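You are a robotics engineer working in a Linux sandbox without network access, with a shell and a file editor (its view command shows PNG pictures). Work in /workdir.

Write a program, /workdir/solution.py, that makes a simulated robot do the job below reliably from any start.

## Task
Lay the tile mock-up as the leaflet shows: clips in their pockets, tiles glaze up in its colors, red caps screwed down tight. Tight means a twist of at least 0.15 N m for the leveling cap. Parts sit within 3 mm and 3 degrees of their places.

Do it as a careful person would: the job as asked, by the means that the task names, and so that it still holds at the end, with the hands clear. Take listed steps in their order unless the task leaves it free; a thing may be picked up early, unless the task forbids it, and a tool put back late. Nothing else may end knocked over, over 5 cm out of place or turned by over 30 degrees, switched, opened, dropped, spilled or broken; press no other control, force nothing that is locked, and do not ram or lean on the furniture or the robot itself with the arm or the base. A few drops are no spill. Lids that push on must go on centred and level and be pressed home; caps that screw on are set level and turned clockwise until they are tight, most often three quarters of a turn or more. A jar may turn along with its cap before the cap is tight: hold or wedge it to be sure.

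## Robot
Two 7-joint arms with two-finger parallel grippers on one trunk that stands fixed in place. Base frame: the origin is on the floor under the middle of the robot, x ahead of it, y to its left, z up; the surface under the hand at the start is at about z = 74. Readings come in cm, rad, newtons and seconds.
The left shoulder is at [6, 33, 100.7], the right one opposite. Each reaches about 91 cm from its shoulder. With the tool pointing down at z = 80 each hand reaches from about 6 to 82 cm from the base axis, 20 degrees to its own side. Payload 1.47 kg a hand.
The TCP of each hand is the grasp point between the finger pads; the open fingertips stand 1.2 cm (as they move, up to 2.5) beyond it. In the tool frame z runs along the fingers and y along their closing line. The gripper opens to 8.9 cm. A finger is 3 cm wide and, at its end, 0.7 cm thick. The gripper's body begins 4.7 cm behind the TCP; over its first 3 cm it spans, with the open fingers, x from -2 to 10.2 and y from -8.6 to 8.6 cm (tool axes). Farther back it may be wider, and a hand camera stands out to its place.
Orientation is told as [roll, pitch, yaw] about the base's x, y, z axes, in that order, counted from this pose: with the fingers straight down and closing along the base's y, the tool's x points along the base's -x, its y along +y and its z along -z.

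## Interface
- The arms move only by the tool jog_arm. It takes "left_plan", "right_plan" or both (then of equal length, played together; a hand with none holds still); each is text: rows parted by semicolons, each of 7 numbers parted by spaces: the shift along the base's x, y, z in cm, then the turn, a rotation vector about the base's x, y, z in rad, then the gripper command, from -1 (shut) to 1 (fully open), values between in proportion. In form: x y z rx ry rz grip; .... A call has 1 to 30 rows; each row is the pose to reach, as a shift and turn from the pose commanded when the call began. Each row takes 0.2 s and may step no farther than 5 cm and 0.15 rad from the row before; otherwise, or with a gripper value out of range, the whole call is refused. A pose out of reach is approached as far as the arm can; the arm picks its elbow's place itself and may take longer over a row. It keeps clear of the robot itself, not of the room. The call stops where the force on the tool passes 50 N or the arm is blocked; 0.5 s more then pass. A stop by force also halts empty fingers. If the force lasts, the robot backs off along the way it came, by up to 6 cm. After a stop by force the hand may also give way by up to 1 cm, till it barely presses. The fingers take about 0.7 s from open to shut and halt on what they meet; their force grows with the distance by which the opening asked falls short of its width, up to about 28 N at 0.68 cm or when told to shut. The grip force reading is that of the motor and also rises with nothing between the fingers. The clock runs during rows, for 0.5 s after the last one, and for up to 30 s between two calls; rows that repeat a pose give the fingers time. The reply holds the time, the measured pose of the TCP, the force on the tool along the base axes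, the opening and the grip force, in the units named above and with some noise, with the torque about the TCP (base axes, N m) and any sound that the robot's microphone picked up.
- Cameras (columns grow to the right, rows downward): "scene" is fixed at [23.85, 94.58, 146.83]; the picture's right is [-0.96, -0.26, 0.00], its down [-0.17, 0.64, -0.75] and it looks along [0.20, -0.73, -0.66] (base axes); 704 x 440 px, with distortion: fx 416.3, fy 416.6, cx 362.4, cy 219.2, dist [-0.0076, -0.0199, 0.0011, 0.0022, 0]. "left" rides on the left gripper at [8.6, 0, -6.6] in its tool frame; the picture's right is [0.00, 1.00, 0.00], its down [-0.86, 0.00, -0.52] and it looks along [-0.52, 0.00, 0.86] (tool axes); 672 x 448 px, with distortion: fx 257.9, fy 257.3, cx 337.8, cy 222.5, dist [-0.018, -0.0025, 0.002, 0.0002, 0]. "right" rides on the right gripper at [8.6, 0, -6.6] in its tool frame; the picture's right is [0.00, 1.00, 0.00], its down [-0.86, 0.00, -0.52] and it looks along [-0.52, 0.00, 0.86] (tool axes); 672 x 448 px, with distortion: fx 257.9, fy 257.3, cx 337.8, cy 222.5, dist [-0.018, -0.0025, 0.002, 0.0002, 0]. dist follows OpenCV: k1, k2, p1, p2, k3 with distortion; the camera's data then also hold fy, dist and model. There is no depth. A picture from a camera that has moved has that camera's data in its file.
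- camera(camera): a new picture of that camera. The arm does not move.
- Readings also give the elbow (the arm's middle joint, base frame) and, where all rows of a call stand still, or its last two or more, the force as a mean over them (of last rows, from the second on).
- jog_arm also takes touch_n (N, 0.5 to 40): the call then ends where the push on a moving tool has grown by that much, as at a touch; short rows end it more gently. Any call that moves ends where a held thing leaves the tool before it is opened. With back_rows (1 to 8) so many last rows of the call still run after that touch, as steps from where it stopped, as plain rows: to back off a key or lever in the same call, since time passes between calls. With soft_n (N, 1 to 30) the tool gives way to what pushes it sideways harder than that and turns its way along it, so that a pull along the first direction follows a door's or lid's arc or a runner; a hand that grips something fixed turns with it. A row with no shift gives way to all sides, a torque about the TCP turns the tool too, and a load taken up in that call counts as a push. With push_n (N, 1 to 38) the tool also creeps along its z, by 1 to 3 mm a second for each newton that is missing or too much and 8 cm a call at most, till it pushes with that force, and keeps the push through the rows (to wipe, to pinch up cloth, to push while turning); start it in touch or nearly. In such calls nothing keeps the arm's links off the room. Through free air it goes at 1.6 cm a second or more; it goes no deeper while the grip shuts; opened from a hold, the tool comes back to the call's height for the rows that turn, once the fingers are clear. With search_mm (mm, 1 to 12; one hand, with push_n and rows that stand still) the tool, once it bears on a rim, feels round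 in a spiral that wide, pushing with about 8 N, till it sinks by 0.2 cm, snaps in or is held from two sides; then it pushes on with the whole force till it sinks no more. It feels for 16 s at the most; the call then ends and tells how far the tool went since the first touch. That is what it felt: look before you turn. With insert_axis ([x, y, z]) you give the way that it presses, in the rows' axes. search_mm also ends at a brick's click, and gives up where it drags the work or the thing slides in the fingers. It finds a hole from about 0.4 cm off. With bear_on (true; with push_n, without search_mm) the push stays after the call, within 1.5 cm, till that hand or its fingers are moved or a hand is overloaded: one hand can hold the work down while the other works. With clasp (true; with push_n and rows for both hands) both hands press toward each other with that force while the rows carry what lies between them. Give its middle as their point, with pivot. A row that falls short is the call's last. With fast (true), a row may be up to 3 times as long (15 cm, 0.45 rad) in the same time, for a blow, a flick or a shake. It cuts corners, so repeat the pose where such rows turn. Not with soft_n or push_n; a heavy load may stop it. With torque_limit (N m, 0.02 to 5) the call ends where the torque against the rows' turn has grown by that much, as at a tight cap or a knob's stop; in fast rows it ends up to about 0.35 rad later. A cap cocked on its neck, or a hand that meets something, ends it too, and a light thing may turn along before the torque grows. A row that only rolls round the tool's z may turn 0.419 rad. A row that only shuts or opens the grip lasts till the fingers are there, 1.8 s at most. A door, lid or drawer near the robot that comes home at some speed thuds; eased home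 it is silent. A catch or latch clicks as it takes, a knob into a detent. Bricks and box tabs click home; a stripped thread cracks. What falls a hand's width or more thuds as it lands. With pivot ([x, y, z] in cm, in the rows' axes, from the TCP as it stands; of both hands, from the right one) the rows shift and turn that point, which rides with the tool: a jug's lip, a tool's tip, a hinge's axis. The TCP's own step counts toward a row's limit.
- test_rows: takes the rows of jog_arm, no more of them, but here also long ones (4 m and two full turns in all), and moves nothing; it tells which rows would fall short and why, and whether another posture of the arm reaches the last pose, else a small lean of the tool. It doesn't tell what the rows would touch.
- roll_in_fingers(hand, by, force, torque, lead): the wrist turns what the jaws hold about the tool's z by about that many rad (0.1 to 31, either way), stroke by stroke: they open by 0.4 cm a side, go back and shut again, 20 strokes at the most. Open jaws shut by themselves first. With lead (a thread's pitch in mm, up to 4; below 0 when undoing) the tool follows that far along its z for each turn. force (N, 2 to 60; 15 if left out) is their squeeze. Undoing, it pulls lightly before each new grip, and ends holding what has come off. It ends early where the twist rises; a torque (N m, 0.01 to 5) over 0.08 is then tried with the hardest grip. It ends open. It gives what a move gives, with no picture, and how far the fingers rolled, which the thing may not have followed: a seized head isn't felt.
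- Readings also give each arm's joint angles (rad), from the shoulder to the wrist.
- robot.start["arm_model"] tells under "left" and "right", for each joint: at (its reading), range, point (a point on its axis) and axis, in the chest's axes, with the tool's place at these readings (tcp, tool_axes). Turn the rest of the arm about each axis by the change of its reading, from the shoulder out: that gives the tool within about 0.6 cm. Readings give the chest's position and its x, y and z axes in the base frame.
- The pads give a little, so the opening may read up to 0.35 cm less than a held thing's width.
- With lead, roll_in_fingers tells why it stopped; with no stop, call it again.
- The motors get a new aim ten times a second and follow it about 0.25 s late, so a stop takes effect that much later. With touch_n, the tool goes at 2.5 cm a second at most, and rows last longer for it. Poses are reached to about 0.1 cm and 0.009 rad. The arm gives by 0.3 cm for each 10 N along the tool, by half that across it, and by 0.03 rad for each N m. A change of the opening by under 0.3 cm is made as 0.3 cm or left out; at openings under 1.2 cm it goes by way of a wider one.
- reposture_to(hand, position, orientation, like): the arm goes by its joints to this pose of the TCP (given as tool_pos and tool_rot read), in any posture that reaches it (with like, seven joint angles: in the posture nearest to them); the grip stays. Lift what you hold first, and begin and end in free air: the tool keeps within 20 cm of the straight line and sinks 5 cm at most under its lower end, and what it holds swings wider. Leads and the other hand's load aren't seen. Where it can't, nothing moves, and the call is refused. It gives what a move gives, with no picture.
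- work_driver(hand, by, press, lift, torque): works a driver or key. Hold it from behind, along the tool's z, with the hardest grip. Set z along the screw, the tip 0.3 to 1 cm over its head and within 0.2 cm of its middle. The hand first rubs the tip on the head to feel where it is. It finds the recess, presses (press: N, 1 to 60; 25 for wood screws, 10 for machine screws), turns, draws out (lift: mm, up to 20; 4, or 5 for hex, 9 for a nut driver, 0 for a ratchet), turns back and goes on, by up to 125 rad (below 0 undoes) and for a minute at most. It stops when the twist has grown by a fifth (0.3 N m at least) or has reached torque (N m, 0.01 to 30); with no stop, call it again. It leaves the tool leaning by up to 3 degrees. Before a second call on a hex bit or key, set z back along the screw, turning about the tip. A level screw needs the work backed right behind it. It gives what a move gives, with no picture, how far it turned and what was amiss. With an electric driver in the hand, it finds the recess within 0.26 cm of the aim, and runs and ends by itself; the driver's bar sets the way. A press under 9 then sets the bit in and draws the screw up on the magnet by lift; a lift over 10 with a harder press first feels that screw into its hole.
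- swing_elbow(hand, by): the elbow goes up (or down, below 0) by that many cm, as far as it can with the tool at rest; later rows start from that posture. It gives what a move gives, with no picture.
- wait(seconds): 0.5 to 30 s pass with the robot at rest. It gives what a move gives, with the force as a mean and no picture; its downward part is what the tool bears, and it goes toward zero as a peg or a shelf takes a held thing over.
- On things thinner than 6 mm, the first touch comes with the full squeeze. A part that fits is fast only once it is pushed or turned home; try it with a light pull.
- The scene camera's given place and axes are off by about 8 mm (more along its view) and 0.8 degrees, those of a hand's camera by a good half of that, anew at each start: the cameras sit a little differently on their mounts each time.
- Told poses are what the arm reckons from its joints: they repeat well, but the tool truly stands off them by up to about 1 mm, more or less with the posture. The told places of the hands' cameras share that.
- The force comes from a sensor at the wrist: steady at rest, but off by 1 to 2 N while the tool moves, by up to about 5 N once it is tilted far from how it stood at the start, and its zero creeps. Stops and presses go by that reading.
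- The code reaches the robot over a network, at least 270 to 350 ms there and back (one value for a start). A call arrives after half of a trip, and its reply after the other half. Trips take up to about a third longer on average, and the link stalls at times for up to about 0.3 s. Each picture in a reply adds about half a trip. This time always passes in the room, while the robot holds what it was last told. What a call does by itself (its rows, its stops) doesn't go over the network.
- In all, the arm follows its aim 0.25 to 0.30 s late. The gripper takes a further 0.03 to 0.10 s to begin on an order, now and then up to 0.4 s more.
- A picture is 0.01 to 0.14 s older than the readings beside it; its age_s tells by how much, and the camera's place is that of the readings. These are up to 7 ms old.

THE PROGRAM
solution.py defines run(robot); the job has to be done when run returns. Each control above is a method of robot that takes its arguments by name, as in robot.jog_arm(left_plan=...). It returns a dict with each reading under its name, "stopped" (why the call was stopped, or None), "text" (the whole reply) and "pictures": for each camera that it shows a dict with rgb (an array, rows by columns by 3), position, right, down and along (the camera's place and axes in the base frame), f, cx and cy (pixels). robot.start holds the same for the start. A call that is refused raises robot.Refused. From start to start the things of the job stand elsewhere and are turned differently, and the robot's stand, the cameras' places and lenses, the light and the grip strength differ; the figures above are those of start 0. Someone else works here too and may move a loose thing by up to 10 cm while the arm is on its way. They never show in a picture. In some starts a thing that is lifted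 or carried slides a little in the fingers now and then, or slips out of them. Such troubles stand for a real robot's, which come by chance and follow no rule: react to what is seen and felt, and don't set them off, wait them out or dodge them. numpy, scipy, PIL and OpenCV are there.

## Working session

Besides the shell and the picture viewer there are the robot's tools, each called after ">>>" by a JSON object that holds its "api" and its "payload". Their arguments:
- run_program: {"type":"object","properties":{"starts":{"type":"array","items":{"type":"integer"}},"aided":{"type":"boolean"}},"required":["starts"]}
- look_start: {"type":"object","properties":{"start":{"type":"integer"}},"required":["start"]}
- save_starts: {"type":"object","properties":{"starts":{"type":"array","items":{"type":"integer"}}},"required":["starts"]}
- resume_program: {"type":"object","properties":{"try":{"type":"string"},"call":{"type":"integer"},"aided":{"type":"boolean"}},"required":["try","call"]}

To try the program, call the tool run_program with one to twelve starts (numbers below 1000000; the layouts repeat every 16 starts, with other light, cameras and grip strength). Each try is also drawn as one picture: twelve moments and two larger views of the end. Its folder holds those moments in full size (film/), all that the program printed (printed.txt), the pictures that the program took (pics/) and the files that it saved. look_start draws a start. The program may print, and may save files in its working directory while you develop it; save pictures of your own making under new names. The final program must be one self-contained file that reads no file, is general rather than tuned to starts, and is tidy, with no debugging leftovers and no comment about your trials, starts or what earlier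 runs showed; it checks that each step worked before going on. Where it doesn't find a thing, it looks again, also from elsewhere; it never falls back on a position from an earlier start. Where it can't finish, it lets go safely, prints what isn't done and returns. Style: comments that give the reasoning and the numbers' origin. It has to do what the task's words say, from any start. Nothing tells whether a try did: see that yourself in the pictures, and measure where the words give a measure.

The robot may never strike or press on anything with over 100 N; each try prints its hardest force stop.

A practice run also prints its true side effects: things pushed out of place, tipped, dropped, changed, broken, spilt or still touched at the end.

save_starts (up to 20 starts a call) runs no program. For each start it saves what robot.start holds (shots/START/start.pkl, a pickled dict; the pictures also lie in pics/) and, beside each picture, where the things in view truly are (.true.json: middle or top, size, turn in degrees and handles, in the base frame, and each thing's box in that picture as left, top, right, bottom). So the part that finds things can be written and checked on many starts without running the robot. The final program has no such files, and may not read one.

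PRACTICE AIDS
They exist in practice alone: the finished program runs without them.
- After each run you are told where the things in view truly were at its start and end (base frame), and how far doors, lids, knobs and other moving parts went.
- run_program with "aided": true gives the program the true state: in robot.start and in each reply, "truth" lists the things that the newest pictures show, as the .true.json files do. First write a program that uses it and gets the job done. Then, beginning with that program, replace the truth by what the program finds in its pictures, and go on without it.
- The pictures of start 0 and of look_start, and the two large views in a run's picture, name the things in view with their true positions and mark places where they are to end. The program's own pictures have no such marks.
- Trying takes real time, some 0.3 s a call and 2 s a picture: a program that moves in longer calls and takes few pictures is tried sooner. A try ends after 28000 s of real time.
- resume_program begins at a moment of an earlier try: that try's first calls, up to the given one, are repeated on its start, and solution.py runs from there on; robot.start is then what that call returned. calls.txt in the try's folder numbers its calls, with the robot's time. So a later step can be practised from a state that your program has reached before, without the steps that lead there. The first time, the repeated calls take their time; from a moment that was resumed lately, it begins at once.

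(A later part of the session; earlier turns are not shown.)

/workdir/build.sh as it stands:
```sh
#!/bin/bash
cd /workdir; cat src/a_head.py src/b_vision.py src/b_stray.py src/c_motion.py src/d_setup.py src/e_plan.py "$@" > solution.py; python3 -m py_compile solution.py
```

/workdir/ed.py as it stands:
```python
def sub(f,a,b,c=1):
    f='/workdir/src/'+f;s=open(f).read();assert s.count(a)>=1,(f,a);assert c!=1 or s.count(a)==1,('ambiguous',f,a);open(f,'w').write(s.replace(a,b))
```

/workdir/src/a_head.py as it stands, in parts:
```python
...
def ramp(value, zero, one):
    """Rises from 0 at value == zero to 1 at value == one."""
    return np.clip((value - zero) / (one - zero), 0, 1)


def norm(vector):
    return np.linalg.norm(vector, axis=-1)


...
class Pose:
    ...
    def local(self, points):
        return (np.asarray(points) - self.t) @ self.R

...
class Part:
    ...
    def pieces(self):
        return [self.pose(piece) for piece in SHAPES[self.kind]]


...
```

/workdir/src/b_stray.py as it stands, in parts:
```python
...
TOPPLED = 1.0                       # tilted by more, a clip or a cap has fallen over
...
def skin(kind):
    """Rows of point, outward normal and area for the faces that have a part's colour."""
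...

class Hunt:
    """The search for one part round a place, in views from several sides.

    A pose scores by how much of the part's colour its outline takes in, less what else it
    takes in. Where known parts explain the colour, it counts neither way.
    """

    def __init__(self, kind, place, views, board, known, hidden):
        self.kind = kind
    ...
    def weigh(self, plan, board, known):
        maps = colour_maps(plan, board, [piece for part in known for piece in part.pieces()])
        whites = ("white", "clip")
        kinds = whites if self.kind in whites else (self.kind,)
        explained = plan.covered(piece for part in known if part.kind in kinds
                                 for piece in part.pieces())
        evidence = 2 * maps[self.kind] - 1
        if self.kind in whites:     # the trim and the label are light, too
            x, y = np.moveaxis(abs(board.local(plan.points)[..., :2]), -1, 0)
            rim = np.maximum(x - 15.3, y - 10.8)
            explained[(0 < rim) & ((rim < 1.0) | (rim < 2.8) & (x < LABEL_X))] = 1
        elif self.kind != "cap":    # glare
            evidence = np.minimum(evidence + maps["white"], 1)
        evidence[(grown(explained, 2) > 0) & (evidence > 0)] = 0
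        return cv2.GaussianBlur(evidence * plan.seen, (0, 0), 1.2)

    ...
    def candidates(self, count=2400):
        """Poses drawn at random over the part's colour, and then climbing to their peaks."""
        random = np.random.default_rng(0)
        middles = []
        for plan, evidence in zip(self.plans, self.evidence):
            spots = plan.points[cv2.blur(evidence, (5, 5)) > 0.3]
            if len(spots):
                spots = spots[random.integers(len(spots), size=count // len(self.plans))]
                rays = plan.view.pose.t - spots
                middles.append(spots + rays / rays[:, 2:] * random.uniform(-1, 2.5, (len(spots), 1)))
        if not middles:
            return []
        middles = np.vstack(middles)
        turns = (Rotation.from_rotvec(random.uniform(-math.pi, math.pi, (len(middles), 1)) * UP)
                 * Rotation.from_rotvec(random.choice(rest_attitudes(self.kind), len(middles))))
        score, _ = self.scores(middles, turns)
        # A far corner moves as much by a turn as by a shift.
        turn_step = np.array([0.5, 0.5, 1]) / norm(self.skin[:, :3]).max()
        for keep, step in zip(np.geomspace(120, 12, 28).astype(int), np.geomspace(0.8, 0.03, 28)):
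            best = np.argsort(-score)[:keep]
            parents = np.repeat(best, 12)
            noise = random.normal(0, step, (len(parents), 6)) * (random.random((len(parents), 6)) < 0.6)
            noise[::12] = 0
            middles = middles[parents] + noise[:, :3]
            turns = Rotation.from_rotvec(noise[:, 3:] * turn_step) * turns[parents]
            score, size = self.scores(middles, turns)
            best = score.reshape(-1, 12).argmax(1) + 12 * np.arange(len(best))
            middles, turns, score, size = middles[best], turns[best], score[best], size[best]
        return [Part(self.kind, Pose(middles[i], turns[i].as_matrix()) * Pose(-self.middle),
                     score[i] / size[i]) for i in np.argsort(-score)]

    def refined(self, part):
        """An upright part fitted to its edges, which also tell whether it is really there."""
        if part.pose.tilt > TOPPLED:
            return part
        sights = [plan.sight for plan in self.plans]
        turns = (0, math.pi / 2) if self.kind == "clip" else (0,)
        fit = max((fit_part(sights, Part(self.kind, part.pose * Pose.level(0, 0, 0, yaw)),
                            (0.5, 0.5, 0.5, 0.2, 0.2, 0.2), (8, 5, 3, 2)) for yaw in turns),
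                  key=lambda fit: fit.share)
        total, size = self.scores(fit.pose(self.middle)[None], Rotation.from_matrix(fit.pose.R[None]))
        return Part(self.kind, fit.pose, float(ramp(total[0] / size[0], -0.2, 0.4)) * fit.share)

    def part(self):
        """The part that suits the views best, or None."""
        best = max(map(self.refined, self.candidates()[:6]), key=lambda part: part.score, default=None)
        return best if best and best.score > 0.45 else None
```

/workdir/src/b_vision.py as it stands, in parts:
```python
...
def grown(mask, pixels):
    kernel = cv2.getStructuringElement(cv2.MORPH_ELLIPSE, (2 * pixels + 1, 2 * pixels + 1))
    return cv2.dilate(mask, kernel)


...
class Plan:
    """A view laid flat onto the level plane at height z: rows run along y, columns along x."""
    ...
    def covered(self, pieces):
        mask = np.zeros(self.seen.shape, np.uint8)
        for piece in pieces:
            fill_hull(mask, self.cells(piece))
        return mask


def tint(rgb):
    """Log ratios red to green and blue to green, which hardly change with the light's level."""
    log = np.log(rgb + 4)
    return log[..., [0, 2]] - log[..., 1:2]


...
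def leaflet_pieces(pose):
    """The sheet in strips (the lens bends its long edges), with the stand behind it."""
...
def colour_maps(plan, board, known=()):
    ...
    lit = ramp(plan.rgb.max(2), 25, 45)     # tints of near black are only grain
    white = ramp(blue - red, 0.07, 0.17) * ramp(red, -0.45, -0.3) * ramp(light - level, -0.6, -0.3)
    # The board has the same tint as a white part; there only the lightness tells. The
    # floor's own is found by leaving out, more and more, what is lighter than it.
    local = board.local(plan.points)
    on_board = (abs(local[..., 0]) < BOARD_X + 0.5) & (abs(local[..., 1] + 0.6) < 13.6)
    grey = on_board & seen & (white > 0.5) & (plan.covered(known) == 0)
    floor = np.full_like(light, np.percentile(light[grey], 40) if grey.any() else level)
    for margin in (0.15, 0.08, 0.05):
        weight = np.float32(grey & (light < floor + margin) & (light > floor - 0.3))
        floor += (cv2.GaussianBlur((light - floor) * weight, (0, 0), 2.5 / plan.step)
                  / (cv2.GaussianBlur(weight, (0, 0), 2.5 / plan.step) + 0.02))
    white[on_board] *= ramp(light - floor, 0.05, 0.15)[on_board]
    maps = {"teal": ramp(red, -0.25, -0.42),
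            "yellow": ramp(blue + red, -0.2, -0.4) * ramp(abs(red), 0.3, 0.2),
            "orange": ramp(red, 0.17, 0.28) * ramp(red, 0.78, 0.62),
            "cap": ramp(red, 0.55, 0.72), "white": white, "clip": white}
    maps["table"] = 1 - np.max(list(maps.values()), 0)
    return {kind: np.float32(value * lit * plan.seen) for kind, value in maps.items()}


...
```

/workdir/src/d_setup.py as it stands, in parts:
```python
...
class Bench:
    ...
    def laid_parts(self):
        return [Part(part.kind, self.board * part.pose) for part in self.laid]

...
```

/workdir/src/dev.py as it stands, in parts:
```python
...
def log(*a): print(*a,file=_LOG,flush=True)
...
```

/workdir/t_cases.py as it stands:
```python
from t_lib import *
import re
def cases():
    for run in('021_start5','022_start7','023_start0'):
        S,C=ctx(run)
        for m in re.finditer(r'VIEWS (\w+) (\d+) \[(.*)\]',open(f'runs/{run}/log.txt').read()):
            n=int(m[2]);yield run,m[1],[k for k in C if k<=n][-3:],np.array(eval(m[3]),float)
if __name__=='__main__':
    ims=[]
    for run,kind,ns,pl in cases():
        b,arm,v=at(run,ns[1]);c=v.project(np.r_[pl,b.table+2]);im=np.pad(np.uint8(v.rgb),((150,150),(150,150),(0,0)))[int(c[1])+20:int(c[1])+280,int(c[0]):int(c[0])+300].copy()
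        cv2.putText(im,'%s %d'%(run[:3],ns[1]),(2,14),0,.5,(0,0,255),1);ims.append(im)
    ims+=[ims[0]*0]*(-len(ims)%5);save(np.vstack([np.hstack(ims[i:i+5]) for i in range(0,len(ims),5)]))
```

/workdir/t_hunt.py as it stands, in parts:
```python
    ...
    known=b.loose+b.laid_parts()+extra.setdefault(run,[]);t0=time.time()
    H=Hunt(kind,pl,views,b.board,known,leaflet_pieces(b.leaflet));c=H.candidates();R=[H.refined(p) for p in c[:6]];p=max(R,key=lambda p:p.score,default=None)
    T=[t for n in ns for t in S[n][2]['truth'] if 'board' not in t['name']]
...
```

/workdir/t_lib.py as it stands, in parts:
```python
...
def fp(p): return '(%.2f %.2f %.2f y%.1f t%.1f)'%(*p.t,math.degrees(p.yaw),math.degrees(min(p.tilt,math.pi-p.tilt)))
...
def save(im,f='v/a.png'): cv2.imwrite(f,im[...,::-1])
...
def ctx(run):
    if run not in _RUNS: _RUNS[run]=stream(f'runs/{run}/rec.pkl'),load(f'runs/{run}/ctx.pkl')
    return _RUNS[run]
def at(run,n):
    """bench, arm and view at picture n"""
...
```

View /workdir/v/a.png

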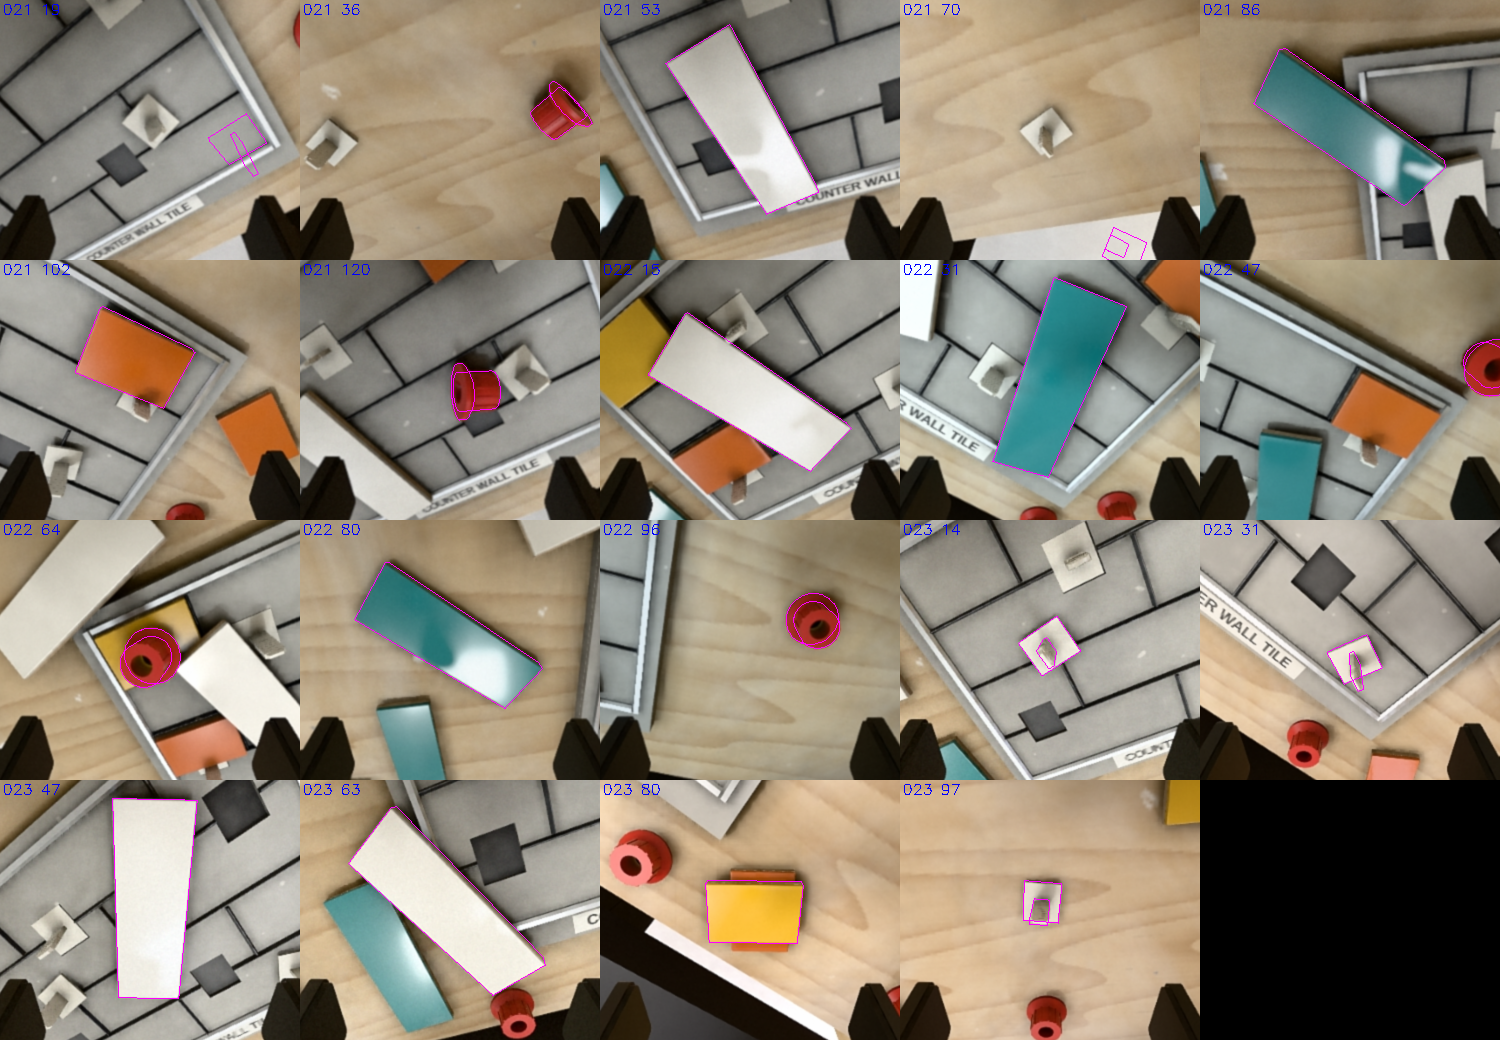

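```bash
cd /workdir && python3 - <<'EOF'
from ed import sub
sub('b_stray.py','''        for keep, step in zip(np.geomspace(120, 12, 28).astype(int), np.geomspace(0.8, 0.03, 28)):
            best = np.argsort(-score)[:keep]
            parents = np.repeat(best, 12)
''','''        for keep, step in zip(np.geomspace(150, 24, 28).astype(int), np.geomspace(0.8, 0.03, 28)):
            parents = np.repeat(leaders(middles, score, keep, keep // 6), 12)
''')
sub('b_stray.py','''                     score[i] / size[i]) for i in np.argsort(-score)]
''','''                     score[i] / size[i]) for i in leaders(middles, score, 12, 2)]

    def contrast(self, part):
        """By how much (0 to 1) the part stands out from its surroundings in two of the views."""
        contrasts = [0.0]
        for plan, evidence in zip(self.plans, self.evidence):
            inside = plan.covered(part.pieces())
            around = (grown(inside, 6) - grown(inside, 2)) * plan.seen
            if (inside * plan.seen).sum() > 0.5 * inside.sum() and around.sum() > 20:
                contrasts.append(-(evidence * around).sum() / around.sum())
        return float(ramp(sorted(contrasts * 2)[-3 if len(contrasts) > 1 else 0], 0.0, 0.5))
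''')
sub('b_stray.py','''        if part.pose.tilt > TOPPLED:
            return part
''','''        if part.pose.tilt > TOPPLED:
            return Part(self.kind, part.pose, part.score * self.contrast(part))
''')
sub('b_stray.py','''self.candidates()[:6]), key''','''self.candidates()), key''')
sub('b_stray.py','''class Hunt:''','''def leaders(places, scores, count, crowd):
    """The indices of the best scores, with no more than a crowd of them within 2.5 cm."""
    chosen = []
    for index in np.argsort(-scores):
        if len(chosen) < count and (norm(places[chosen] - places[index]) < 2.5).sum() < crowd:
            chosen.append(index)
    return chosen


class Hunt:''')
EOF
sed -i 's/for p in c\[:6\]/for p in c/' t_hunt.py
python3 t_hunt.py
```

```text
Traceback (most recent call last):
  File "/workdir/t_hunt.py", line 8, in <module>
    H=Hunt(kind,pl,views,b.board,known,leaflet_pieces(b.leaflet));c=H.candidates();R=[H.refined(p) for p in c];p=max(R,key=lambda p:p.score,default=None)
                                                                    ~~~~~~~~~~~~^^
  File "<string>", line 976, in candidates
UnboundLocalError: cannot access local variable 'best' where it is not associated with a value
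```

```bash
cd /workdir && python3 - <<'EOF'
from ed import sub
sub('b_stray.py','''argmax(1) + 12 * np.arange(len(best))''','''argmax(1) + np.arange(0, len(score), 12)''')
sub('b_stray.py','contrasts = [0.0]','contrasts = [0.0, 0.0]')
sub('b_stray.py','sorted(contrasts * 2)[-3 if len(contrasts) > 1 else 0]','sorted(contrasts)[-2]')
EOF
python3 t_hunt.py
```

```text
021 19 clip raw 0.98 (49.51 -2.09 76.96 y-65.0 t38.0) s0.51 | mid [48.36 -1.72 78.49] T leveling clip [49.6, 1.2, 77.6] 101.0 10 1.2s
021 36 cap raw 0.74 (53.72 -56.27 76.02 y34.1 t77.8) s0.74 | mid [ 52.97 -55.19  75.74] T leveling clip [55.2, -36.7, 75.9] 27.0 0 0.5s
021 53 white raw 0.91 (48.91 17.96 75.78 y-170.6 t0.2) s0.98 | mid [48.91 17.96 76.28] T wall tile [48.9, 18.0, 76.3] 9.0 0 1.7s
021 70 clip raw 0.99 (43.29 -39.47 74.06 y-153.1 t0.7) s1.00 | mid [ 43.27 -39.48  76.01] T leveling clip [43.4, -39.4, 75.9] 27.0 0 1.2s
021 86 teal raw 0.92 (59.88 27.13 75.53 y51.2 t11.8) s0.98 | mid [59.89 27.23 76.02] T wall tile [59.9, 27.2, 76.1] 50.0 12 1.1s
021 102 orange raw 0.96 (60.98 0.45 75.63 y-85.7 t4.0) s0.96 | mid [60.98  0.42 76.13] T half tile [61.1, 0.4, 76.2] -86.0 4 0.4s
021 120 cap raw 0.85 (51.14 6.18 77.43 y124.0 t75.5) s0.85 | mid [50.42  5.08 77.1 ] T leveling clip [49.6, 1.2, 77.6] 101.0 10 0.5s
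022 15 white raw 0.50 (43.43 5.95 76.16 y18.9 t4.9) s1.00 | mid [43.43  5.91 76.66] T wall tile [43.3, 5.8, 76.7] -161.0 5 1.6s
022 31 teal raw 0.68 (38.92 -8.04 75.70 y-162.8 t0.4) s0.99 | mid [38.92 -8.03 76.2 ] T wall tile [39.0, -8.0, 76.3] 18.0 0 0.9s
022 47 cap raw 0.92 (58.53 -16.34 76.63 y161.2 t7.0) s0.92 | mid [ 58.5  -16.5   75.29] T half tile [63.8, -20.5, 74.5] 84.0 0 0.5s
022 64 cap raw 0.91 (51.12 11.70 77.03 y60.4 t18.6) s0.97 | mid [51.48 11.92 78.31] T leveling cap [51.4, 11.9, 78.3] -128.0 19 0.6s
022 80 teal raw 0.89 (47.04 27.88 73.91 y48.9 t0.3) s1.00 | mid [47.03 27.88 74.41] T wall tile [47.0, 27.8, 74.5] 49.0 0 1.2s
022 96 cap raw 0.92 (43.10 -28.24 73.99 y-64.9 t0.2) s1.00 | mid [ 43.1  -28.24  75.34] T leveling clip [48.4, -11.6, 76.9] 90.0 0 0.6s
023 14 clip raw 0.74 (45.98 14.64 75.73 y10.2 t11.3) s1.00 | mid [46.36 14.63 77.64] T leveling clip [46.3, 14.7, 77.6] -169.0 10 1.3s
023 31 clip raw 0.64 (36.91 -3.37 75.43 y-110.7 t2.7) s1.00 | mid [37.   -3.35 77.38] T leveling clip [37.0, -3.3, 77.3] -110.0 0 1.3s
023 47 white raw 0.98 (48.27 3.68 75.77 y143.8 t0.2) s1.00 | mid [48.27  3.68 76.27] T wall tile [48.3, 3.7, 76.3] -36.0 0 1.3s
023 63 white raw 0.73 (37.01 22.51 75.77 y26.8 t10.4) s1.00 | mid [37.01 22.6  76.26] T wall tile [37.0, 22.6, 76.3] 26.0 10 1.5s
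023 80 yellow raw 0.81 (28.75 -15.93 74.91 y126.2 t0.7) s1.00 | mid [ 28.76 -15.93  75.41] T half tile [28.8, -15.9, 75.5] -54.0 0 0.4s
023 97 clip raw 0.73 (42.01 -35.24 74.00 y-99.4 t1.1) s1.00 | mid [ 42.03 -35.21  75.95] T leveling clip [42.1, -35.2, 75.9] 81.0 0 1.0s
```

```bash
cd /workdir && cat > t_ev.py <<'EOF'
from t_cases import *
ims=[]
for run,kind,ns,pl in cases():
    if '%s:%d'%(run[:3],ns[1]) not in sys.argv: continue
    V=[at(run,n) for n in ns];b=V[0][0];views=[v for _,_,v in V]
    H=Hunt(kind,pl,views,b.board,b.loose+b.laid_parts(),leaflet_pieces(b.leaflet))
    ims.append(np.hstack([np.uint8(p.rgb) for p in H.plans]+[np.dstack([np.uint8(127+127*e)]*3) for e in H.evidence]))
    for p in H.candidates(): q=H.refined(p);print(fp(p.pose),'%.2f'%p.score,fp(q.pose),'%.2f'%q.score)
save(np.vstack(ims))
EOF
python3 t_ev.py 021:19 023:14 023:31
```

```text
(44.98 -1.51 76.63 y27.0 t39.8) 0.98 (44.90 -1.51 76.69 y29.0 t39.9) 0.20
(44.97 -1.55 76.62 y-154.9 t39.7) 0.98 (45.27 -2.43 77.29 y-180.0 t5.1) 0.19
(50.01 -2.73 75.82 y-0.3 t23.6) 0.98 (50.05 -1.82 76.91 y99.4 t25.6) 0.42
(50.03 -2.70 75.81 y179.6 t23.7) 0.98 (49.51 -2.09 76.96 y-65.0 t38.0) 0.51
(45.81 1.96 77.60 y100.3 t49.3) 0.96 (45.81 1.96 77.60 y100.3 t49.3) 0.00
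(44.93 2.84 76.12 y77.8 t31.1) 0.96 (44.09 3.26 75.34 y82.5 t16.3) 0.23
(48.37 0.11 79.00 y12.9 t38.5) 0.61 (48.37 0.11 79.00 y12.9 t38.5) 0.00
(48.34 1.03 78.93 y-179.4 t38.4) 0.60 (48.34 1.03 78.93 y-179.4 t38.4) 0.00
(44.18 4.70 75.22 y4.7 t6.0) 0.88 (43.86 5.02 76.68 y6.4 t1.7) 0.18
(44.57 5.94 77.26 y-39.5 t54.6) 0.72 (44.57 5.94 77.26 y-39.5 t54.6) 0.26
(32.04 10.49 75.87 y-28.8 t66.2) 0.91 (32.04 10.49 75.87 y-28.8 t66.2) 0.00
(32.26 10.63 76.28 y-22.8 t66.4) 0.87 (32.26 10.63 76.28 y-22.8 t66.4) 0.00
(45.95 14.65 75.64 y10.2 t9.6) 0.74 (45.98 14.64 75.73 y10.2 t11.3) 1.00
(45.95 14.64 75.65 y10.1 t9.7) 0.74 (45.98 14.64 75.73 y10.2 t11.3) 1.00
(47.60 19.78 75.51 y-101.0 t22.6) 0.40 (47.44 20.20 76.09 y-89.9 t22.4) 0.35
(47.71 19.68 75.55 y91.6 t20.6) 0.42 (47.33 20.27 75.93 y95.7 t21.3) 0.32
(34.26 27.98 75.74 y111.1 t41.1) 0.28 (34.10 28.30 75.32 y-176.4 t26.7) 0.17
(36.09 27.63 76.80 y126.6 t61.2) 0.26 (36.09 27.63 76.80 y126.6 t61.2) 0.23
(39.39 27.66 78.61 y-175.7 t41.5) 0.20 (39.39 27.66 78.61 y-175.7 t41.5) 0.20
(39.36 27.75 78.24 y-170.0 t51.1) 0.21 (39.36 27.75 78.24 y-170.0 t51.1) 0.21
(43.28 -2.24 77.81 y-87.8 t50.7) 0.06 (43.28 -2.24 77.81 y-87.8 t50.7) 0.06
(42.87 -0.55 77.09 y-74.8 t84.3) 0.12 (42.87 -0.55 77.09 y-74.8 t84.3) 0.12
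(31.37 26.38 76.90 y48.9 t66.2) 0.17 (31.37 26.38 76.90 y48.9 t66.2) 0.17
(31.40 26.50 76.67 y43.9 t65.2) 0.16 (31.40 26.50 76.67 y43.9 t65.2) 0.16
(36.88 -3.38 75.40 y-108.7 t1.8) 0.64 (36.91 -3.37 75.43 y-110.7 t2.7) 1.00
(36.88 -3.42 75.40 y-108.4 t5.1) 0.63 (36.91 -3.37 75.42 y-110.7 t2.7) 1.00
(36.61 -5.54 75.52 y168.1 t21.1) 0.47 (36.48 -4.89 75.41 y-108.6 t29.3) 0.22
(36.69 -5.59 75.51 y-3.5 t23.8) 0.45 (36.23 -5.26 75.31 y-7.7 t16.7) 0.28
(42.39 -5.70 78.34 y37.1 t51.3) 0.40 (42.39 -5.70 78.34 y37.1 t51.3) 0.40
(42.37 -5.66 78.37 y26.1 t50.6) 0.39 (42.37 -5.66 78.37 y26.1 t50.6) 0.39
(35.62 -0.03 76.60 y-103.3 t66.2) 0.26 (35.62 -0.03 76.60 y-103.3 t66.2) 0.19
(35.47 0.24 76.62 y-120.0 t65.8) 0.25 (35.47 0.24 76.62 y-120.0 t65.8) 0.16
(36.04 4.97 76.63 y165.2 t65.3) 0.21 (36.04 4.97 76.63 y165.2 t65.3) 0.21
(22.03 -3.24 76.85 y-82.4 t60.0) 0.30 (22.03 -3.24 76.85 y-82.4 t60.0) 0.30
(21.98 -3.28 76.84 y-81.7 t60.1) 0.30 (21.98 -3.28 76.84 y-81.7 t60.1) 0.30
(36.36 4.00 75.09 y-174.9 t6.0) 0.13 (36.23 4.57 75.46 y-176.6 t11.7) 0.11
```

View /workdir/v/a.png

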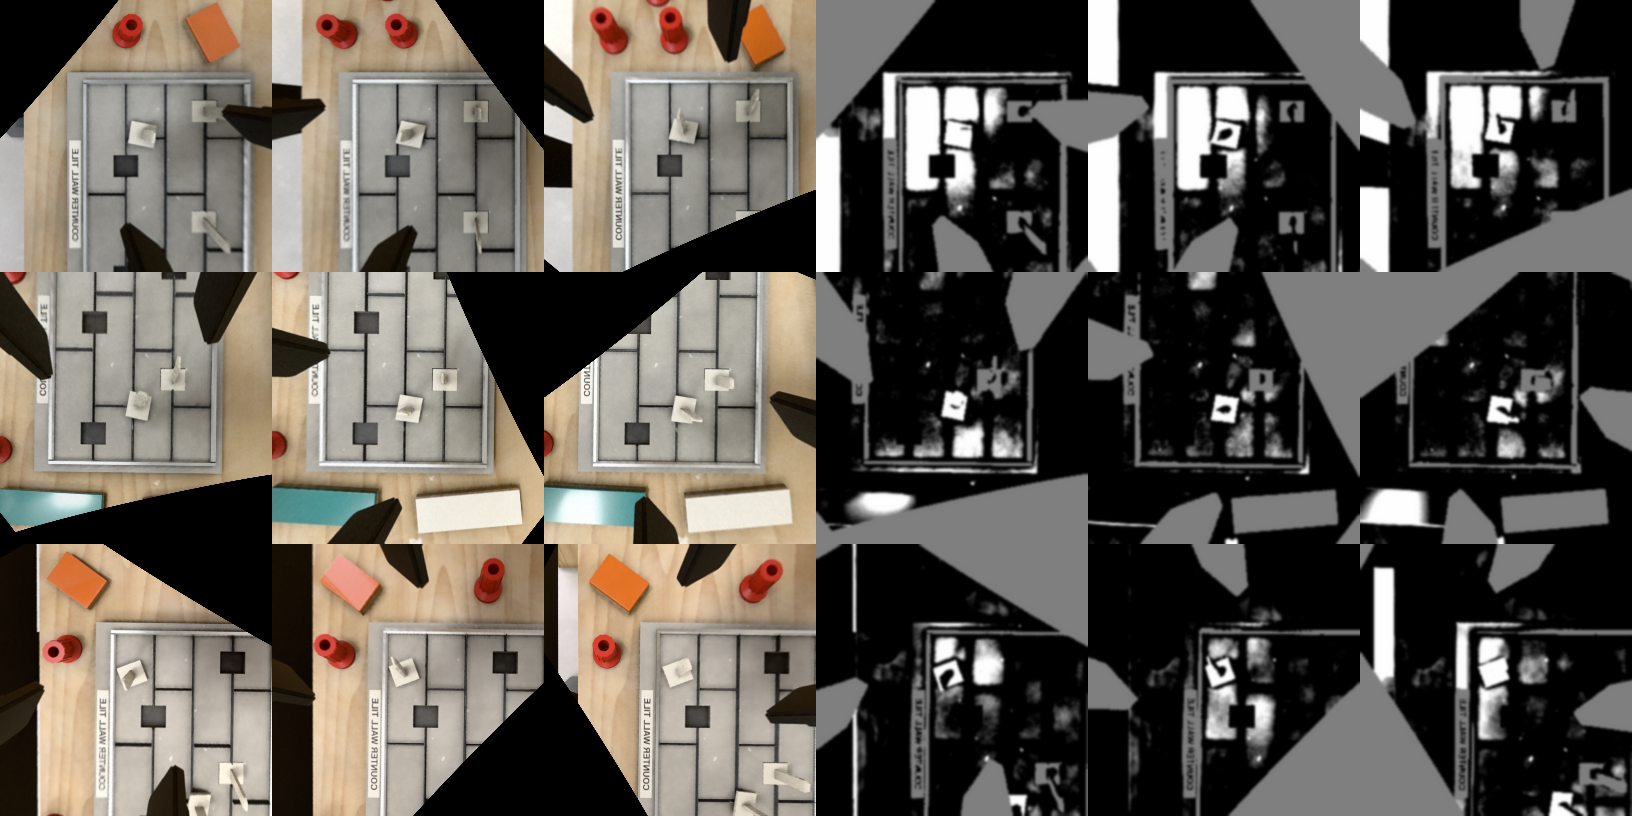

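```bash
cd /workdir && cat > t_ev2.py <<'EOF'
from t_cases import *
for run in('018_start0','018_start2','018_start5','018_start7'):
    S,C=ctx(run)
    for n,c in C.items():
        if c['caller']!='inspect' or len(c['laid']) not in(2,4,7,8): continue
        b,arm,v=at(run,n);p=b.laid_parts()[-1];pl=Plan(v,b.board.t[:2]-19,b.board.t[:2]+19,b.board.t[2],0.14)
        t=tint(pl.rgb);d=t[...,1]-t[...,0];L=np.log(pl.rgb[...,1]+4);loc=b.board.local(pl.points)
        on=(abs(loc[...,0])<15)&(abs(loc[...,1])<10.5)&(pl.seen>0)&(grown(pl.covered([q for x in b.laid_parts() for q in x.pieces()]),3)==0)
        on&=L>np.median(L[on])-.35;on=cv2.erode(np.uint8(on),np.ones((5,5)))>0
        m=cv2.erode(pl.covered([p.pieces()[0][1::2]]),np.ones((5,5)))*pl.seen
        if p.kind=='clip': m=m*(1-grown(pl.covered([p.pieces()[1]]),2))
        m=m>0;near=on&(grown(np.uint8(m),25)>0)
        print(run,n,p.kind,'floor d',np.percentile(d[on],[5,50,95]).round(2),'L',np.percentile(L[on],[5,50,95]).round(2),'| near d %.2f L %.2f'%(np.median(d[near]),np.median(L[near])),'| part d',np.percentile(d[m],[10,50,90]).round(2),'L',np.percentile(L[m],[10,50]).round(2))
EOF
python3 t_ev2.py
```

```text
018_start0 93 clip floor d [-0.08 -0.06 -0.05] L [5.02 5.15 5.21] | near d -0.07 L 5.11 | part d [-0.13 -0.09 -0.08] L [5.04 5.35]
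018_start0 122 clip floor d [-0.13 -0.1  -0.09] L [4.77 5.03 5.17] | near d -0.10 L 5.14 | part d [-0.15 -0.12 -0.11] L [5.05 5.37]
018_start0 169 white floor d [-0.08 -0.06 -0.04] L [5.   5.11 5.19] | near d -0.06 L 5.12 | part d [-0.08 -0.07 -0.06] L [5.21 5.38]
018_start0 186 white floor d [-0.08 -0.06 -0.04] L [4.93 5.06 5.16] | near d -0.06 L 5.03 | part d [-0.09 -0.07 -0.06] L [5.15 5.36]
018_start2 100 clip floor d [-0.22 -0.19 -0.18] L [5.08 5.21 5.32] | near d -0.20 L 5.12 | part d [-0.27 -0.23 -0.23] L [5.01 5.33]
018_start2 131 clip floor d [-0.23 -0.2  -0.18] L [4.8  5.13 5.24] | near d -0.20 L 5.14 | part d [-0.24 -0.22 -0.21] L [5.07 5.37]
018_start5 70 clip floor d [-0.05 -0.04 -0.03] L [5.02 5.11 5.16] | near d -0.04 L 5.07 | part d [-0.14 -0.07 -0.06] L [4.88 5.29]
018_start5 104 clip floor d [-0.1  -0.04 -0.03] L [4.69 5.   5.1 ] | near d -0.04 L 5.06 | part d [-0.13 -0.06 -0.06] L [4.91 5.29]
018_start5 151 white floor d [-0.05 -0.04 -0.03] L [4.94 5.05 5.12] | near d -0.04 L 5.05 | part d [-0.07 -0.04 -0.04] L [5.1  5.32]
018_start7 93 clip floor d [0.02 0.02 0.03] L [5.17 5.25 5.3 ] | near d 0.02 L 5.22 | part d [-0.05 -0.    0.  ] L [5.14 5.45]
018_start7 123 clip floor d [-0.02  0.02  0.03] L [4.81 5.14 5.23] | near d 0.02 L 5.17 | part d [-0.04 -0.    0.01] L [5.1 5.4]
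018_start7 172 white floor d [-0.07 -0.05 -0.04] L [5.14 5.22 5.28] | near d -0.06 L 5.20 | part d [-0.08 -0.06 -0.05] L [5.33 5.51]
018_start7 189 white floor d [-0.06 -0.05 -0.04] L [4.99 5.11 5.15] | near d -0.05 L 5.07 | part d [-0.09 -0.06 -0.05] L [5.19 5.4 ]
```

```bash
cd /workdir && python3 - <<'EOF'
from ed import sub
sub('b_vision.py','''    for margin in (0.15, 0.08, 0.05):
        weight = np.float32(grey & (light < floor + margin) & (light > floor - 0.3))
        floor += (cv2.GaussianBlur((light - floor) * weight, (0, 0), 2.5 / plan.step)
                  / (cv2.GaussianBlur(weight, (0, 0), 2.5 / plan.step) + 0.02))
''','''    for margin, size in ((1.0, 5), (0.12, 4), (0.08, 3), (0.06, 2.5), (0.05, 2.5)):
        weight = np.float32(grey & (light < floor + margin) & (light > floor - 0.2))
        floor += (cv2.GaussianBlur((light - floor) * weight, (0, 0), size / plan.step)
                  / (cv2.GaussianBlur(weight, (0, 0), size / plan.step) + 0.02))
''')
sub('b_vision.py','ramp(light - floor, 0.05, 0.15)','ramp(light - floor, 0.07, 0.17)')
EOF
python3 t_hunt.py | grep -E "clip raw|white raw"; python3 t_ev.py 021:19 023:31 023:47 022:15 021:53 >/dev/null
```

```text
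021 19 clip raw 0.94 (31.52 12.27 75.03 y-32.5 t52.5) s0.20 | mid [32.36 10.97 76.22] T leveling clip [49.6, 1.2, 77.6] 101.0 10 1.7s
021 53 white raw 0.90 (48.91 17.96 75.78 y-170.6 t0.2) s0.98 | mid [48.91 17.96 76.28] T wall tile [48.9, 18.0, 76.3] 9.0 0 1.5s
021 70 clip raw 0.99 (43.29 -39.47 74.06 y-153.1 t0.7) s1.00 | mid [ 43.27 -39.48  76.01] T leveling clip [43.4, -39.4, 75.9] 27.0 0 1.1s
022 15 white raw 0.44 (43.43 5.95 76.16 y-161.1 t4.8) s1.00 | mid [43.43  5.91 76.66] T wall tile [43.3, 5.8, 76.7] -161.0 5 1.8s
023 14 clip raw 0.69 (45.98 14.64 75.73 y10.2 t11.2) s1.00 | mid [46.36 14.63 77.64] T leveling clip [46.3, 14.7, 77.6] -169.0 10 1.4s
023 31 clip raw 0.54 (36.91 -3.37 75.43 y-110.7 t2.7) s1.00 | mid [37.   -3.36 77.38] T leveling clip [37.0, -3.3, 77.3] -110.0 0 1.4s
023 47 white raw 0.98 (48.27 3.68 75.77 y-36.2 t0.2) s1.00 | mid [48.27  3.68 76.27] T wall tile [48.3, 3.7, 76.3] -36.0 0 1.2s
023 63 white raw 0.74 (37.01 22.51 75.77 y26.8 t10.4) s1.00 | mid [37.01 22.6  76.26] T wall tile [37.0, 22.6, 76.3] 26.0 10 1.7s
023 97 clip raw 0.73 (42.01 -35.24 74.00 y-99.4 t1.1) s1.00 | mid [ 42.03 -35.21  75.95] T leveling clip [42.1, -35.2, 75.9] 81.0 0 1.2s
```

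View /workdir/v/a.png

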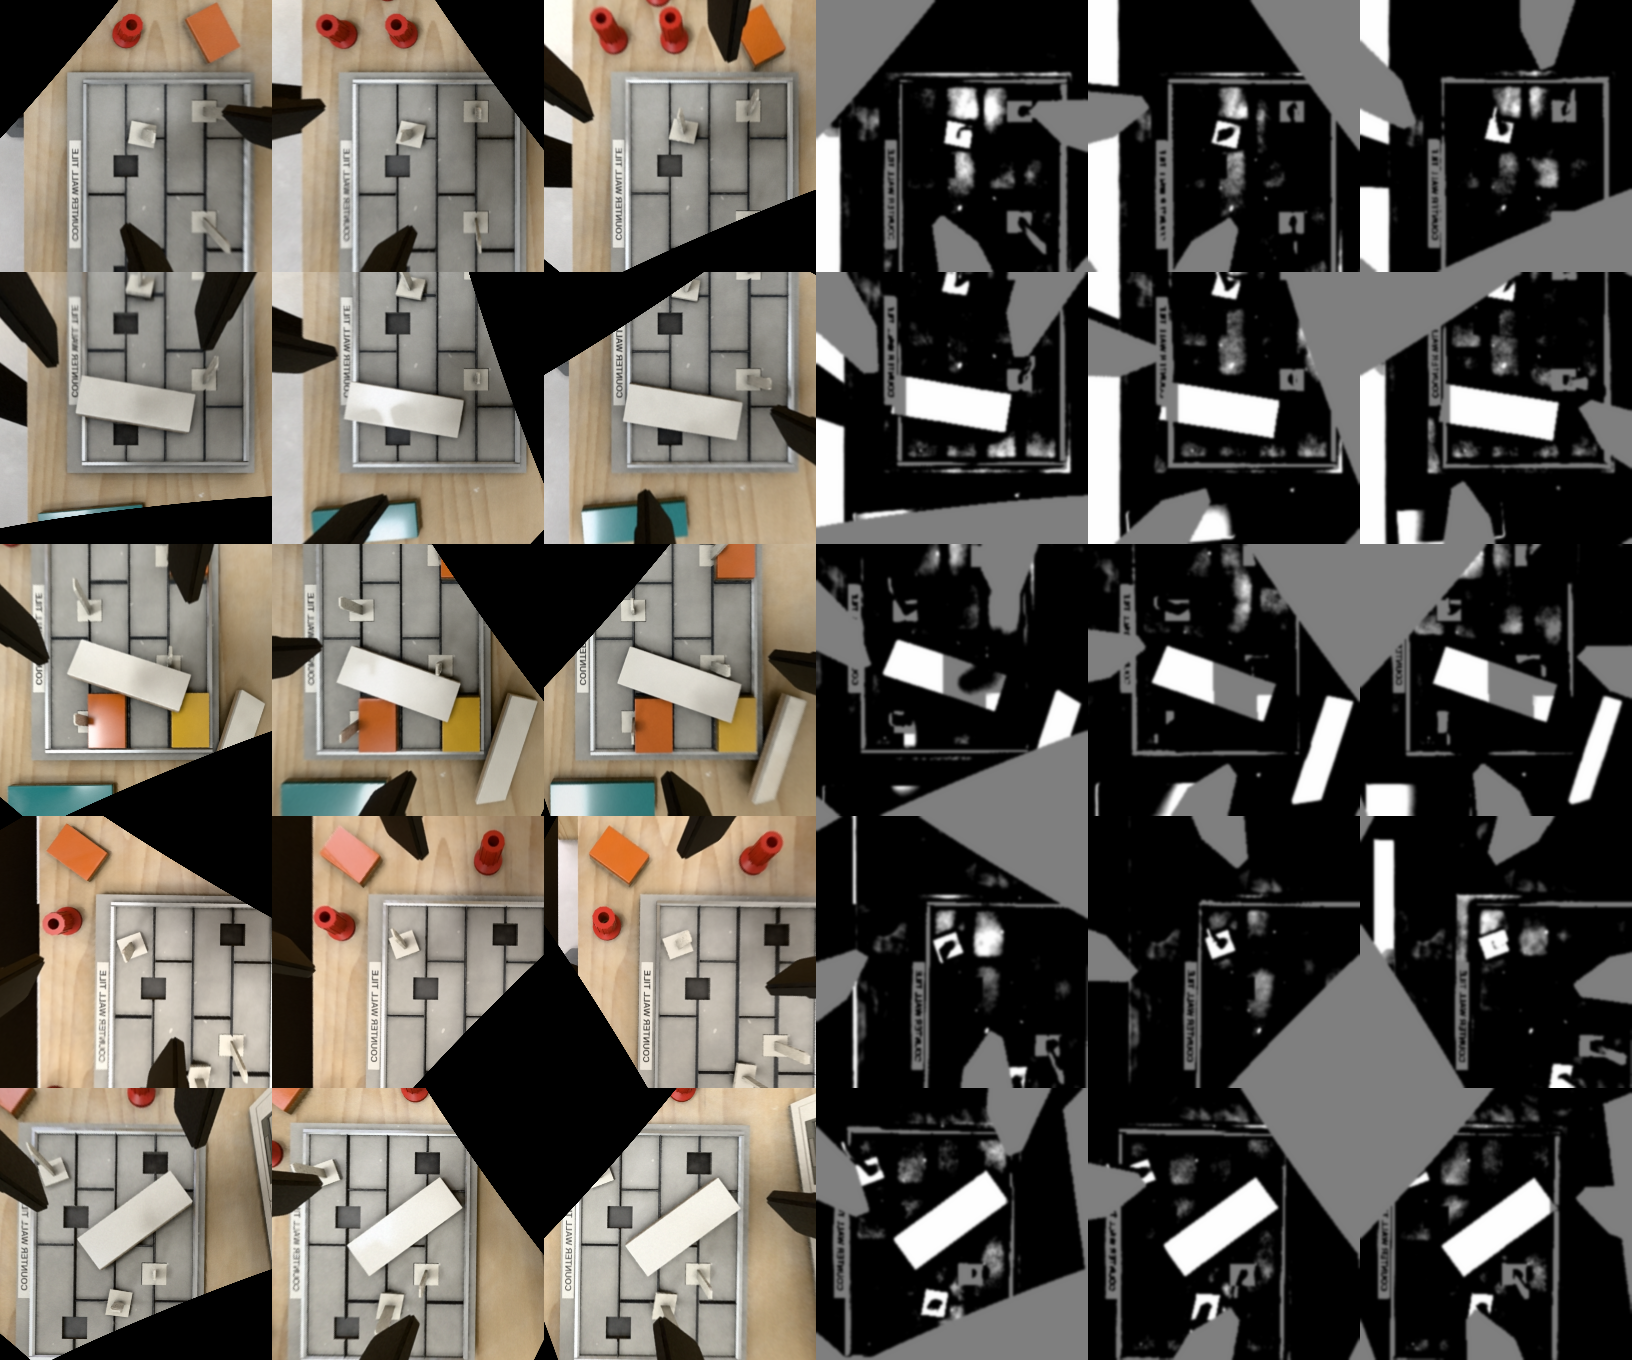

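```bash
cd /workdir && python3 - <<'EOF'
from ed import sub
sub('b_stray.py','''            spots = plan.points[cv2.blur(evidence, (5, 5)) > 0.3]
            if len(spots):
                spots = spots[random.integers(len(spots), size=count // len(self.plans))]
''','''            _, blobs, stats, _ = cv2.connectedComponentsWithStats(np.uint8(cv2.blur(evidence, (5, 5)) > 0.3))
            if blobs.any():
                # A patch that is bigger than the part, like the floor, gets no more draws.
                odds = 1 / np.maximum(stats[blobs[blobs > 0], 4] * plan.step ** 2, self.skin[:, 6].sum() / 2)
                spots = random.choice(plan.points[blobs > 0], count // len(self.plans), p=odds / odds.sum())
''')
sub('b_stray.py','''        evidence[(grown(explained, 2) > 0) & (evidence > 0)] = 0
''','''        if self.kind == "clip":     # nothing of a clip is 4 cm wide
            explained |= cv2.morphologyEx(np.uint8(evidence > 0), cv2.MORPH_OPEN, np.ones((29, 29)))
        evidence[(grown(explained, 2) > 0) & (evidence > 0)] = 0
''')
EOF
python3 t_hunt.py | cut -c1-150
```

```text
021 19 clip raw 0.43 (49.52 1.55 75.80 y-78.9 t10.4) s1.00 | mid [49.57  1.2  77.72] T leveling clip [49.6, 1.2, 77.6] 101.0 10 1.5s
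021 36 cap raw 0.74 (53.74 -56.27 75.99 y42.9 t77.3) s0.74 | mid [ 52.99 -55.19  75.7 ] T leveling clip [55.2, -36.7, 75.9] 27.0 0 0.7s
021 53 white raw 0.90 (48.91 17.96 75.78 y9.4 t0.2) s0.98 | mid [48.91 17.96 76.28] T wall tile [48.9, 18.0, 76.3] 9.0 0 1.5s
021 70 clip raw 0.76 (43.29 -39.48 74.06 y-153.1 t0.5) s1.00 | mid [ 43.28 -39.49  76.01] T leveling clip [43.4, -39.4, 75.9] 27.0 0 1.3s
021 86 teal raw 0.93 (59.88 27.13 75.53 y51.2 t11.8) s0.98 | mid [59.89 27.23 76.02] T wall tile [59.9, 27.2, 76.1] 50.0 12 1.2s
021 102 orange raw 0.97 (60.98 0.45 75.63 y-85.6 t4.0) s0.96 | mid [60.98  0.42 76.13] T half tile [61.1, 0.4, 76.2] -86.0 4 0.4s
021 120 cap raw 0.85 (51.11 6.20 77.41 y136.4 t75.3) s0.85 | mid [50.39  5.1  77.07] T leveling clip [49.6, 1.2, 77.6] 101.0 10 0.6s
022 15 white raw 0.44 (43.43 5.95 76.16 y-161.1 t4.9) s1.00 | mid [43.43  5.91 76.66] T wall tile [43.3, 5.8, 76.7] -161.0 5 1.9s
022 31 teal raw 0.68 (38.92 -8.04 75.70 y-162.8 t0.4) s0.99 | mid [38.92 -8.03 76.2 ] T wall tile [39.0, -8.0, 76.3] 18.0 0 1.0s
022 47 cap raw 0.92 (58.54 -16.34 76.60 y154.2 t6.7) s0.92 | mid [ 58.52 -16.49  75.26] T half tile [63.8, -20.5, 74.5] 84.0 0 0.6s
022 64 cap raw 0.91 (51.12 11.70 77.03 y-74.6 t18.6) s0.97 | mid [51.48 11.92 78.31] T leveling cap [51.4, 11.9, 78.3] -128.0 19 0.6s
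022 80 teal raw 0.89 (47.04 27.88 73.91 y48.9 t0.2) s1.00 | mid [47.03 27.88 74.41] T wall tile [47.0, 27.8, 74.5] 49.0 0 1.2s
022 96 cap raw 0.92 (43.10 -28.24 73.99 y48.2 t0.2) s1.00 | mid [ 43.1  -28.24  75.34] T leveling clip [48.4, -11.6, 76.9] 90.0 0 0.6s
023 14 clip raw 0.69 (45.98 14.64 75.73 y-169.7 t11.3) s1.00 | mid [46.36 14.63 77.64] T leveling clip [46.3, 14.7, 77.6] -169.0 10 1.6s
023 31 clip raw 0.54 (36.91 -3.37 75.43 y-110.7 t2.7) s1.00 | mid [37.   -3.36 77.38] T leveling clip [37.0, -3.3, 77.3] -110.0 0 1.4s
023 47 white raw 0.98 (48.27 3.68 75.77 y-36.2 t0.2) s1.00 | mid [48.27  3.68 76.27] T wall tile [48.3, 3.7, 76.3] -36.0 0 1.2s
023 63 white raw 0.73 (37.01 22.51 75.77 y26.8 t10.4) s1.00 | mid [37.01 22.6  76.26] T wall tile [37.0, 22.6, 76.3] 26.0 10 1.8s
023 80 yellow raw 0.82 (28.76 -15.93 74.91 y-53.8 t0.7) s1.00 | mid [ 28.76 -15.93  75.41] T half tile [28.8, -15.9, 75.5] -54.0 0 0.5s
023 97 clip raw 0.74 (42.01 -35.24 74.00 y-99.4 t1.1) s1.00 | mid [ 42.02 -35.21  75.95] T leveling clip [42.1, -35.2, 75.9] 81.0 0 1.5s
```

```bash
cd /workdir && for f in runs/01[5-9]*/log.txt runs/02*/log.txt; do awk -v f=$f '/^TAKE/{t=$0;n++} /LOST|left the tool|slipped out/{print f, substr(t,1,70), "|", substr($0,1,170)} END{if(n)print f, "takes",n}' $f; done; grep -n -B6 -A2 "LOST" runs/018_start7/log.txt | cut -c1-260
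```

```text
runs/017_start0/log.txt takes 5
runs/017_start2/log.txt takes 4
runs/017_start5/log.txt takes 1
runs/017_start7/log.txt TAKE right clip w0.4 lean0.00 c0.00 (30.56 -35.57 73.97 y-179.2 t0.0) |   #71 160s jog_ r  [37.02, -21.14, 84.27] [0.005, 0.005, -2.375] F [0.1, -0.5, -0.1] M [0.06, 0.0, 0.0] w 0.0 el 130 q7 -0.209 STOP {'stopped in row 7 (right hand)': 'the
runs/017_start7/log.txt TAKE right clip w0.4 lean0.00 c0.00 (30.56 -35.57 73.97 y-179.2 t0.0) |     raise Setback(f"the {self.load.kind} slipped out of the {self.side} hand")
runs/017_start7/log.txt TAKE right clip w0.4 lean0.00 c0.00 (30.56 -35.57 73.97 y-179.2 t0.0) | <run_path>.Setback: the clip slipped out of the right hand
runs/017_start7/log.txt takes 1
runs/018_start0/log.txt takes 20
runs/018_start2/log.txt takes 7
runs/018_start5/log.txt takes 11
runs/018_start7/log.txt TAKE left teal w5.0 lean0.00 c0.20 (57.71 34.46 73.98 y0.0 t0.0) |   #243 462s jog_ l  [52.61, 24.42, 82.72] [0.0, -0.002, 2.702] F [0.5, -0.1, -0.6] M [0.04, 0.07, -0.01] w 1.71 el 128 q7 -0.29 STOP {'stopped in row 4 (left hand)': 'the
runs/018_start7/log.txt TAKE left teal w5.0 lean0.00 c0.20 (57.71 34.46 73.98 y0.0 t0.0) | LOST the teal slipped out of the left hand [52.61 24.42 82.72]
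runs/018_start7/log.txt TAKE left white w5.0 lean0.00 c0.20 (54.32 46.74 73.98 y128.5 t0.0) |   #286 537s jog_ l  [54.31, 46.74, 82.69] [0.0, 0.004, 2.246] F [0.5, -0.4, -0.2] M [0.09, 0.07, 0.0] w 1.89 el 126 q7 -1.396 STOP {'stopped in row 2 (left hand)': 'the h
runs/018_start7/log.txt TAKE left white w5.0 lean0.00 c0.20 (54.32 46.74 73.98 y128.5 t0.0) | LOST the white slipped out of the left hand [54.31 46.74 82.69]
runs/018_start7/log.txt takes 19
363-  #239 456s jog_ l {'touch_n': 5} [57.64, 34.53, 76.71] [0.002, 0.001, -3.136] F [0.4, -0.4, -0.3] M [0.07, 0.05, -0.02] w 6.57 el 125 q7 -0.148  
364-  #240 458s jog_ l  [57.65, 34.51, 76.73] [0.0, 0.003, 3.138] F [0.6, -0.3, -0.5] M [0.06, -0.05, 0.0] w 5.01 el 125 q7 -0.155  
365-  #241 camera left 
366-   load teal [-0.03 -0.02  0.02] r[-0.   0.1 -0.1] mid [-0.03 -0.02  0.02] sh0.99 n96 [0.01 0.01 0.  ] TRUE [-0.06  0.11 -0.02] tilt0
367-  #242 460s jog_ l  [57.68, 34.46, 82.81] [0.0, 0.003, 3.138] F [0.5, -0.1, -1.8] M [0.03, 0.07, -0.01] w 5.01 el 126 q7 -0.115  
368-  #243 462s jog_ l  [52.61, 24.42, 82.72] [0.0, -0.002, 2.702] F [0.5, -0.1, -0.6] M [0.04, 0.07, -0.01] w 1.71 el 128 q7 -0.29 STOP {'stopped in row 4 (left hand)': 'the held thing left the tool; the commanded pose is now the measured one'}
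369:LOST the teal slipped out of the left hand [52.61 24.42 82.72]
370-  #244 464s jog_ l  [52.61, 24.47, 86.98] [0.002, 0.302, 2.957] F [0.1, -0.2, -0.6] M [0.04, -0.01, 0.0] w 8.88 el 130 q7 -0.012  
371-  #245 camera left 
--
432-   seen wh(54.27 46.74 73.98 y128.5 t0.0) s0.88;
433-  #283 534s jog_ l {'touch_n': 5} [54.3, 46.75, 76.61] [0.0, 0.002, 2.245] F [0.2, -0.3, -0.4] M [0.06, 0.03, -0.01] w 6.57 el 124 q7 -1.466  
434-  #284 535s jog_ l  [54.27, 46.73, 76.61] [0.002, 0.002, 2.246] F [-0.2, -0.3, 0.4] M [0.14, 0.12, 0.04] w 5.01 el 124 q7 -1.466  
435-  #285 camera left 
436-   load white [-0.03  0.01 -0.04] r[-0.1  0.2  0.2] mid [-0.02  0.01 -0.04] sh1.00 n96 [0.01 0.01 0.  ] TRUE [-0.01  0.07 -0.02] tilt0
437-  #286 537s jog_ l  [54.31, 46.74, 82.69] [0.0, 0.004, 2.246] F [0.5, -0.4, -0.2] M [0.09, 0.07, 0.0] w 1.89 el 126 q7 -1.396 STOP {'stopped in row 2 (left hand)': 'the held thing left the tool; the commanded pose is now the measured one'}
438:LOST the white slipped out of the left hand [54.31 46.74 82.69]
439-  #287 540s jog_ l  [54.28, 46.72, 86.95] [0.0, 0.299, -2.866] F [0.3, -0.3, -0.6] M [0.06, 0.03, 0.0] w 8.88 el 129 q7 -0.166  
440-  #288 camera left 
```

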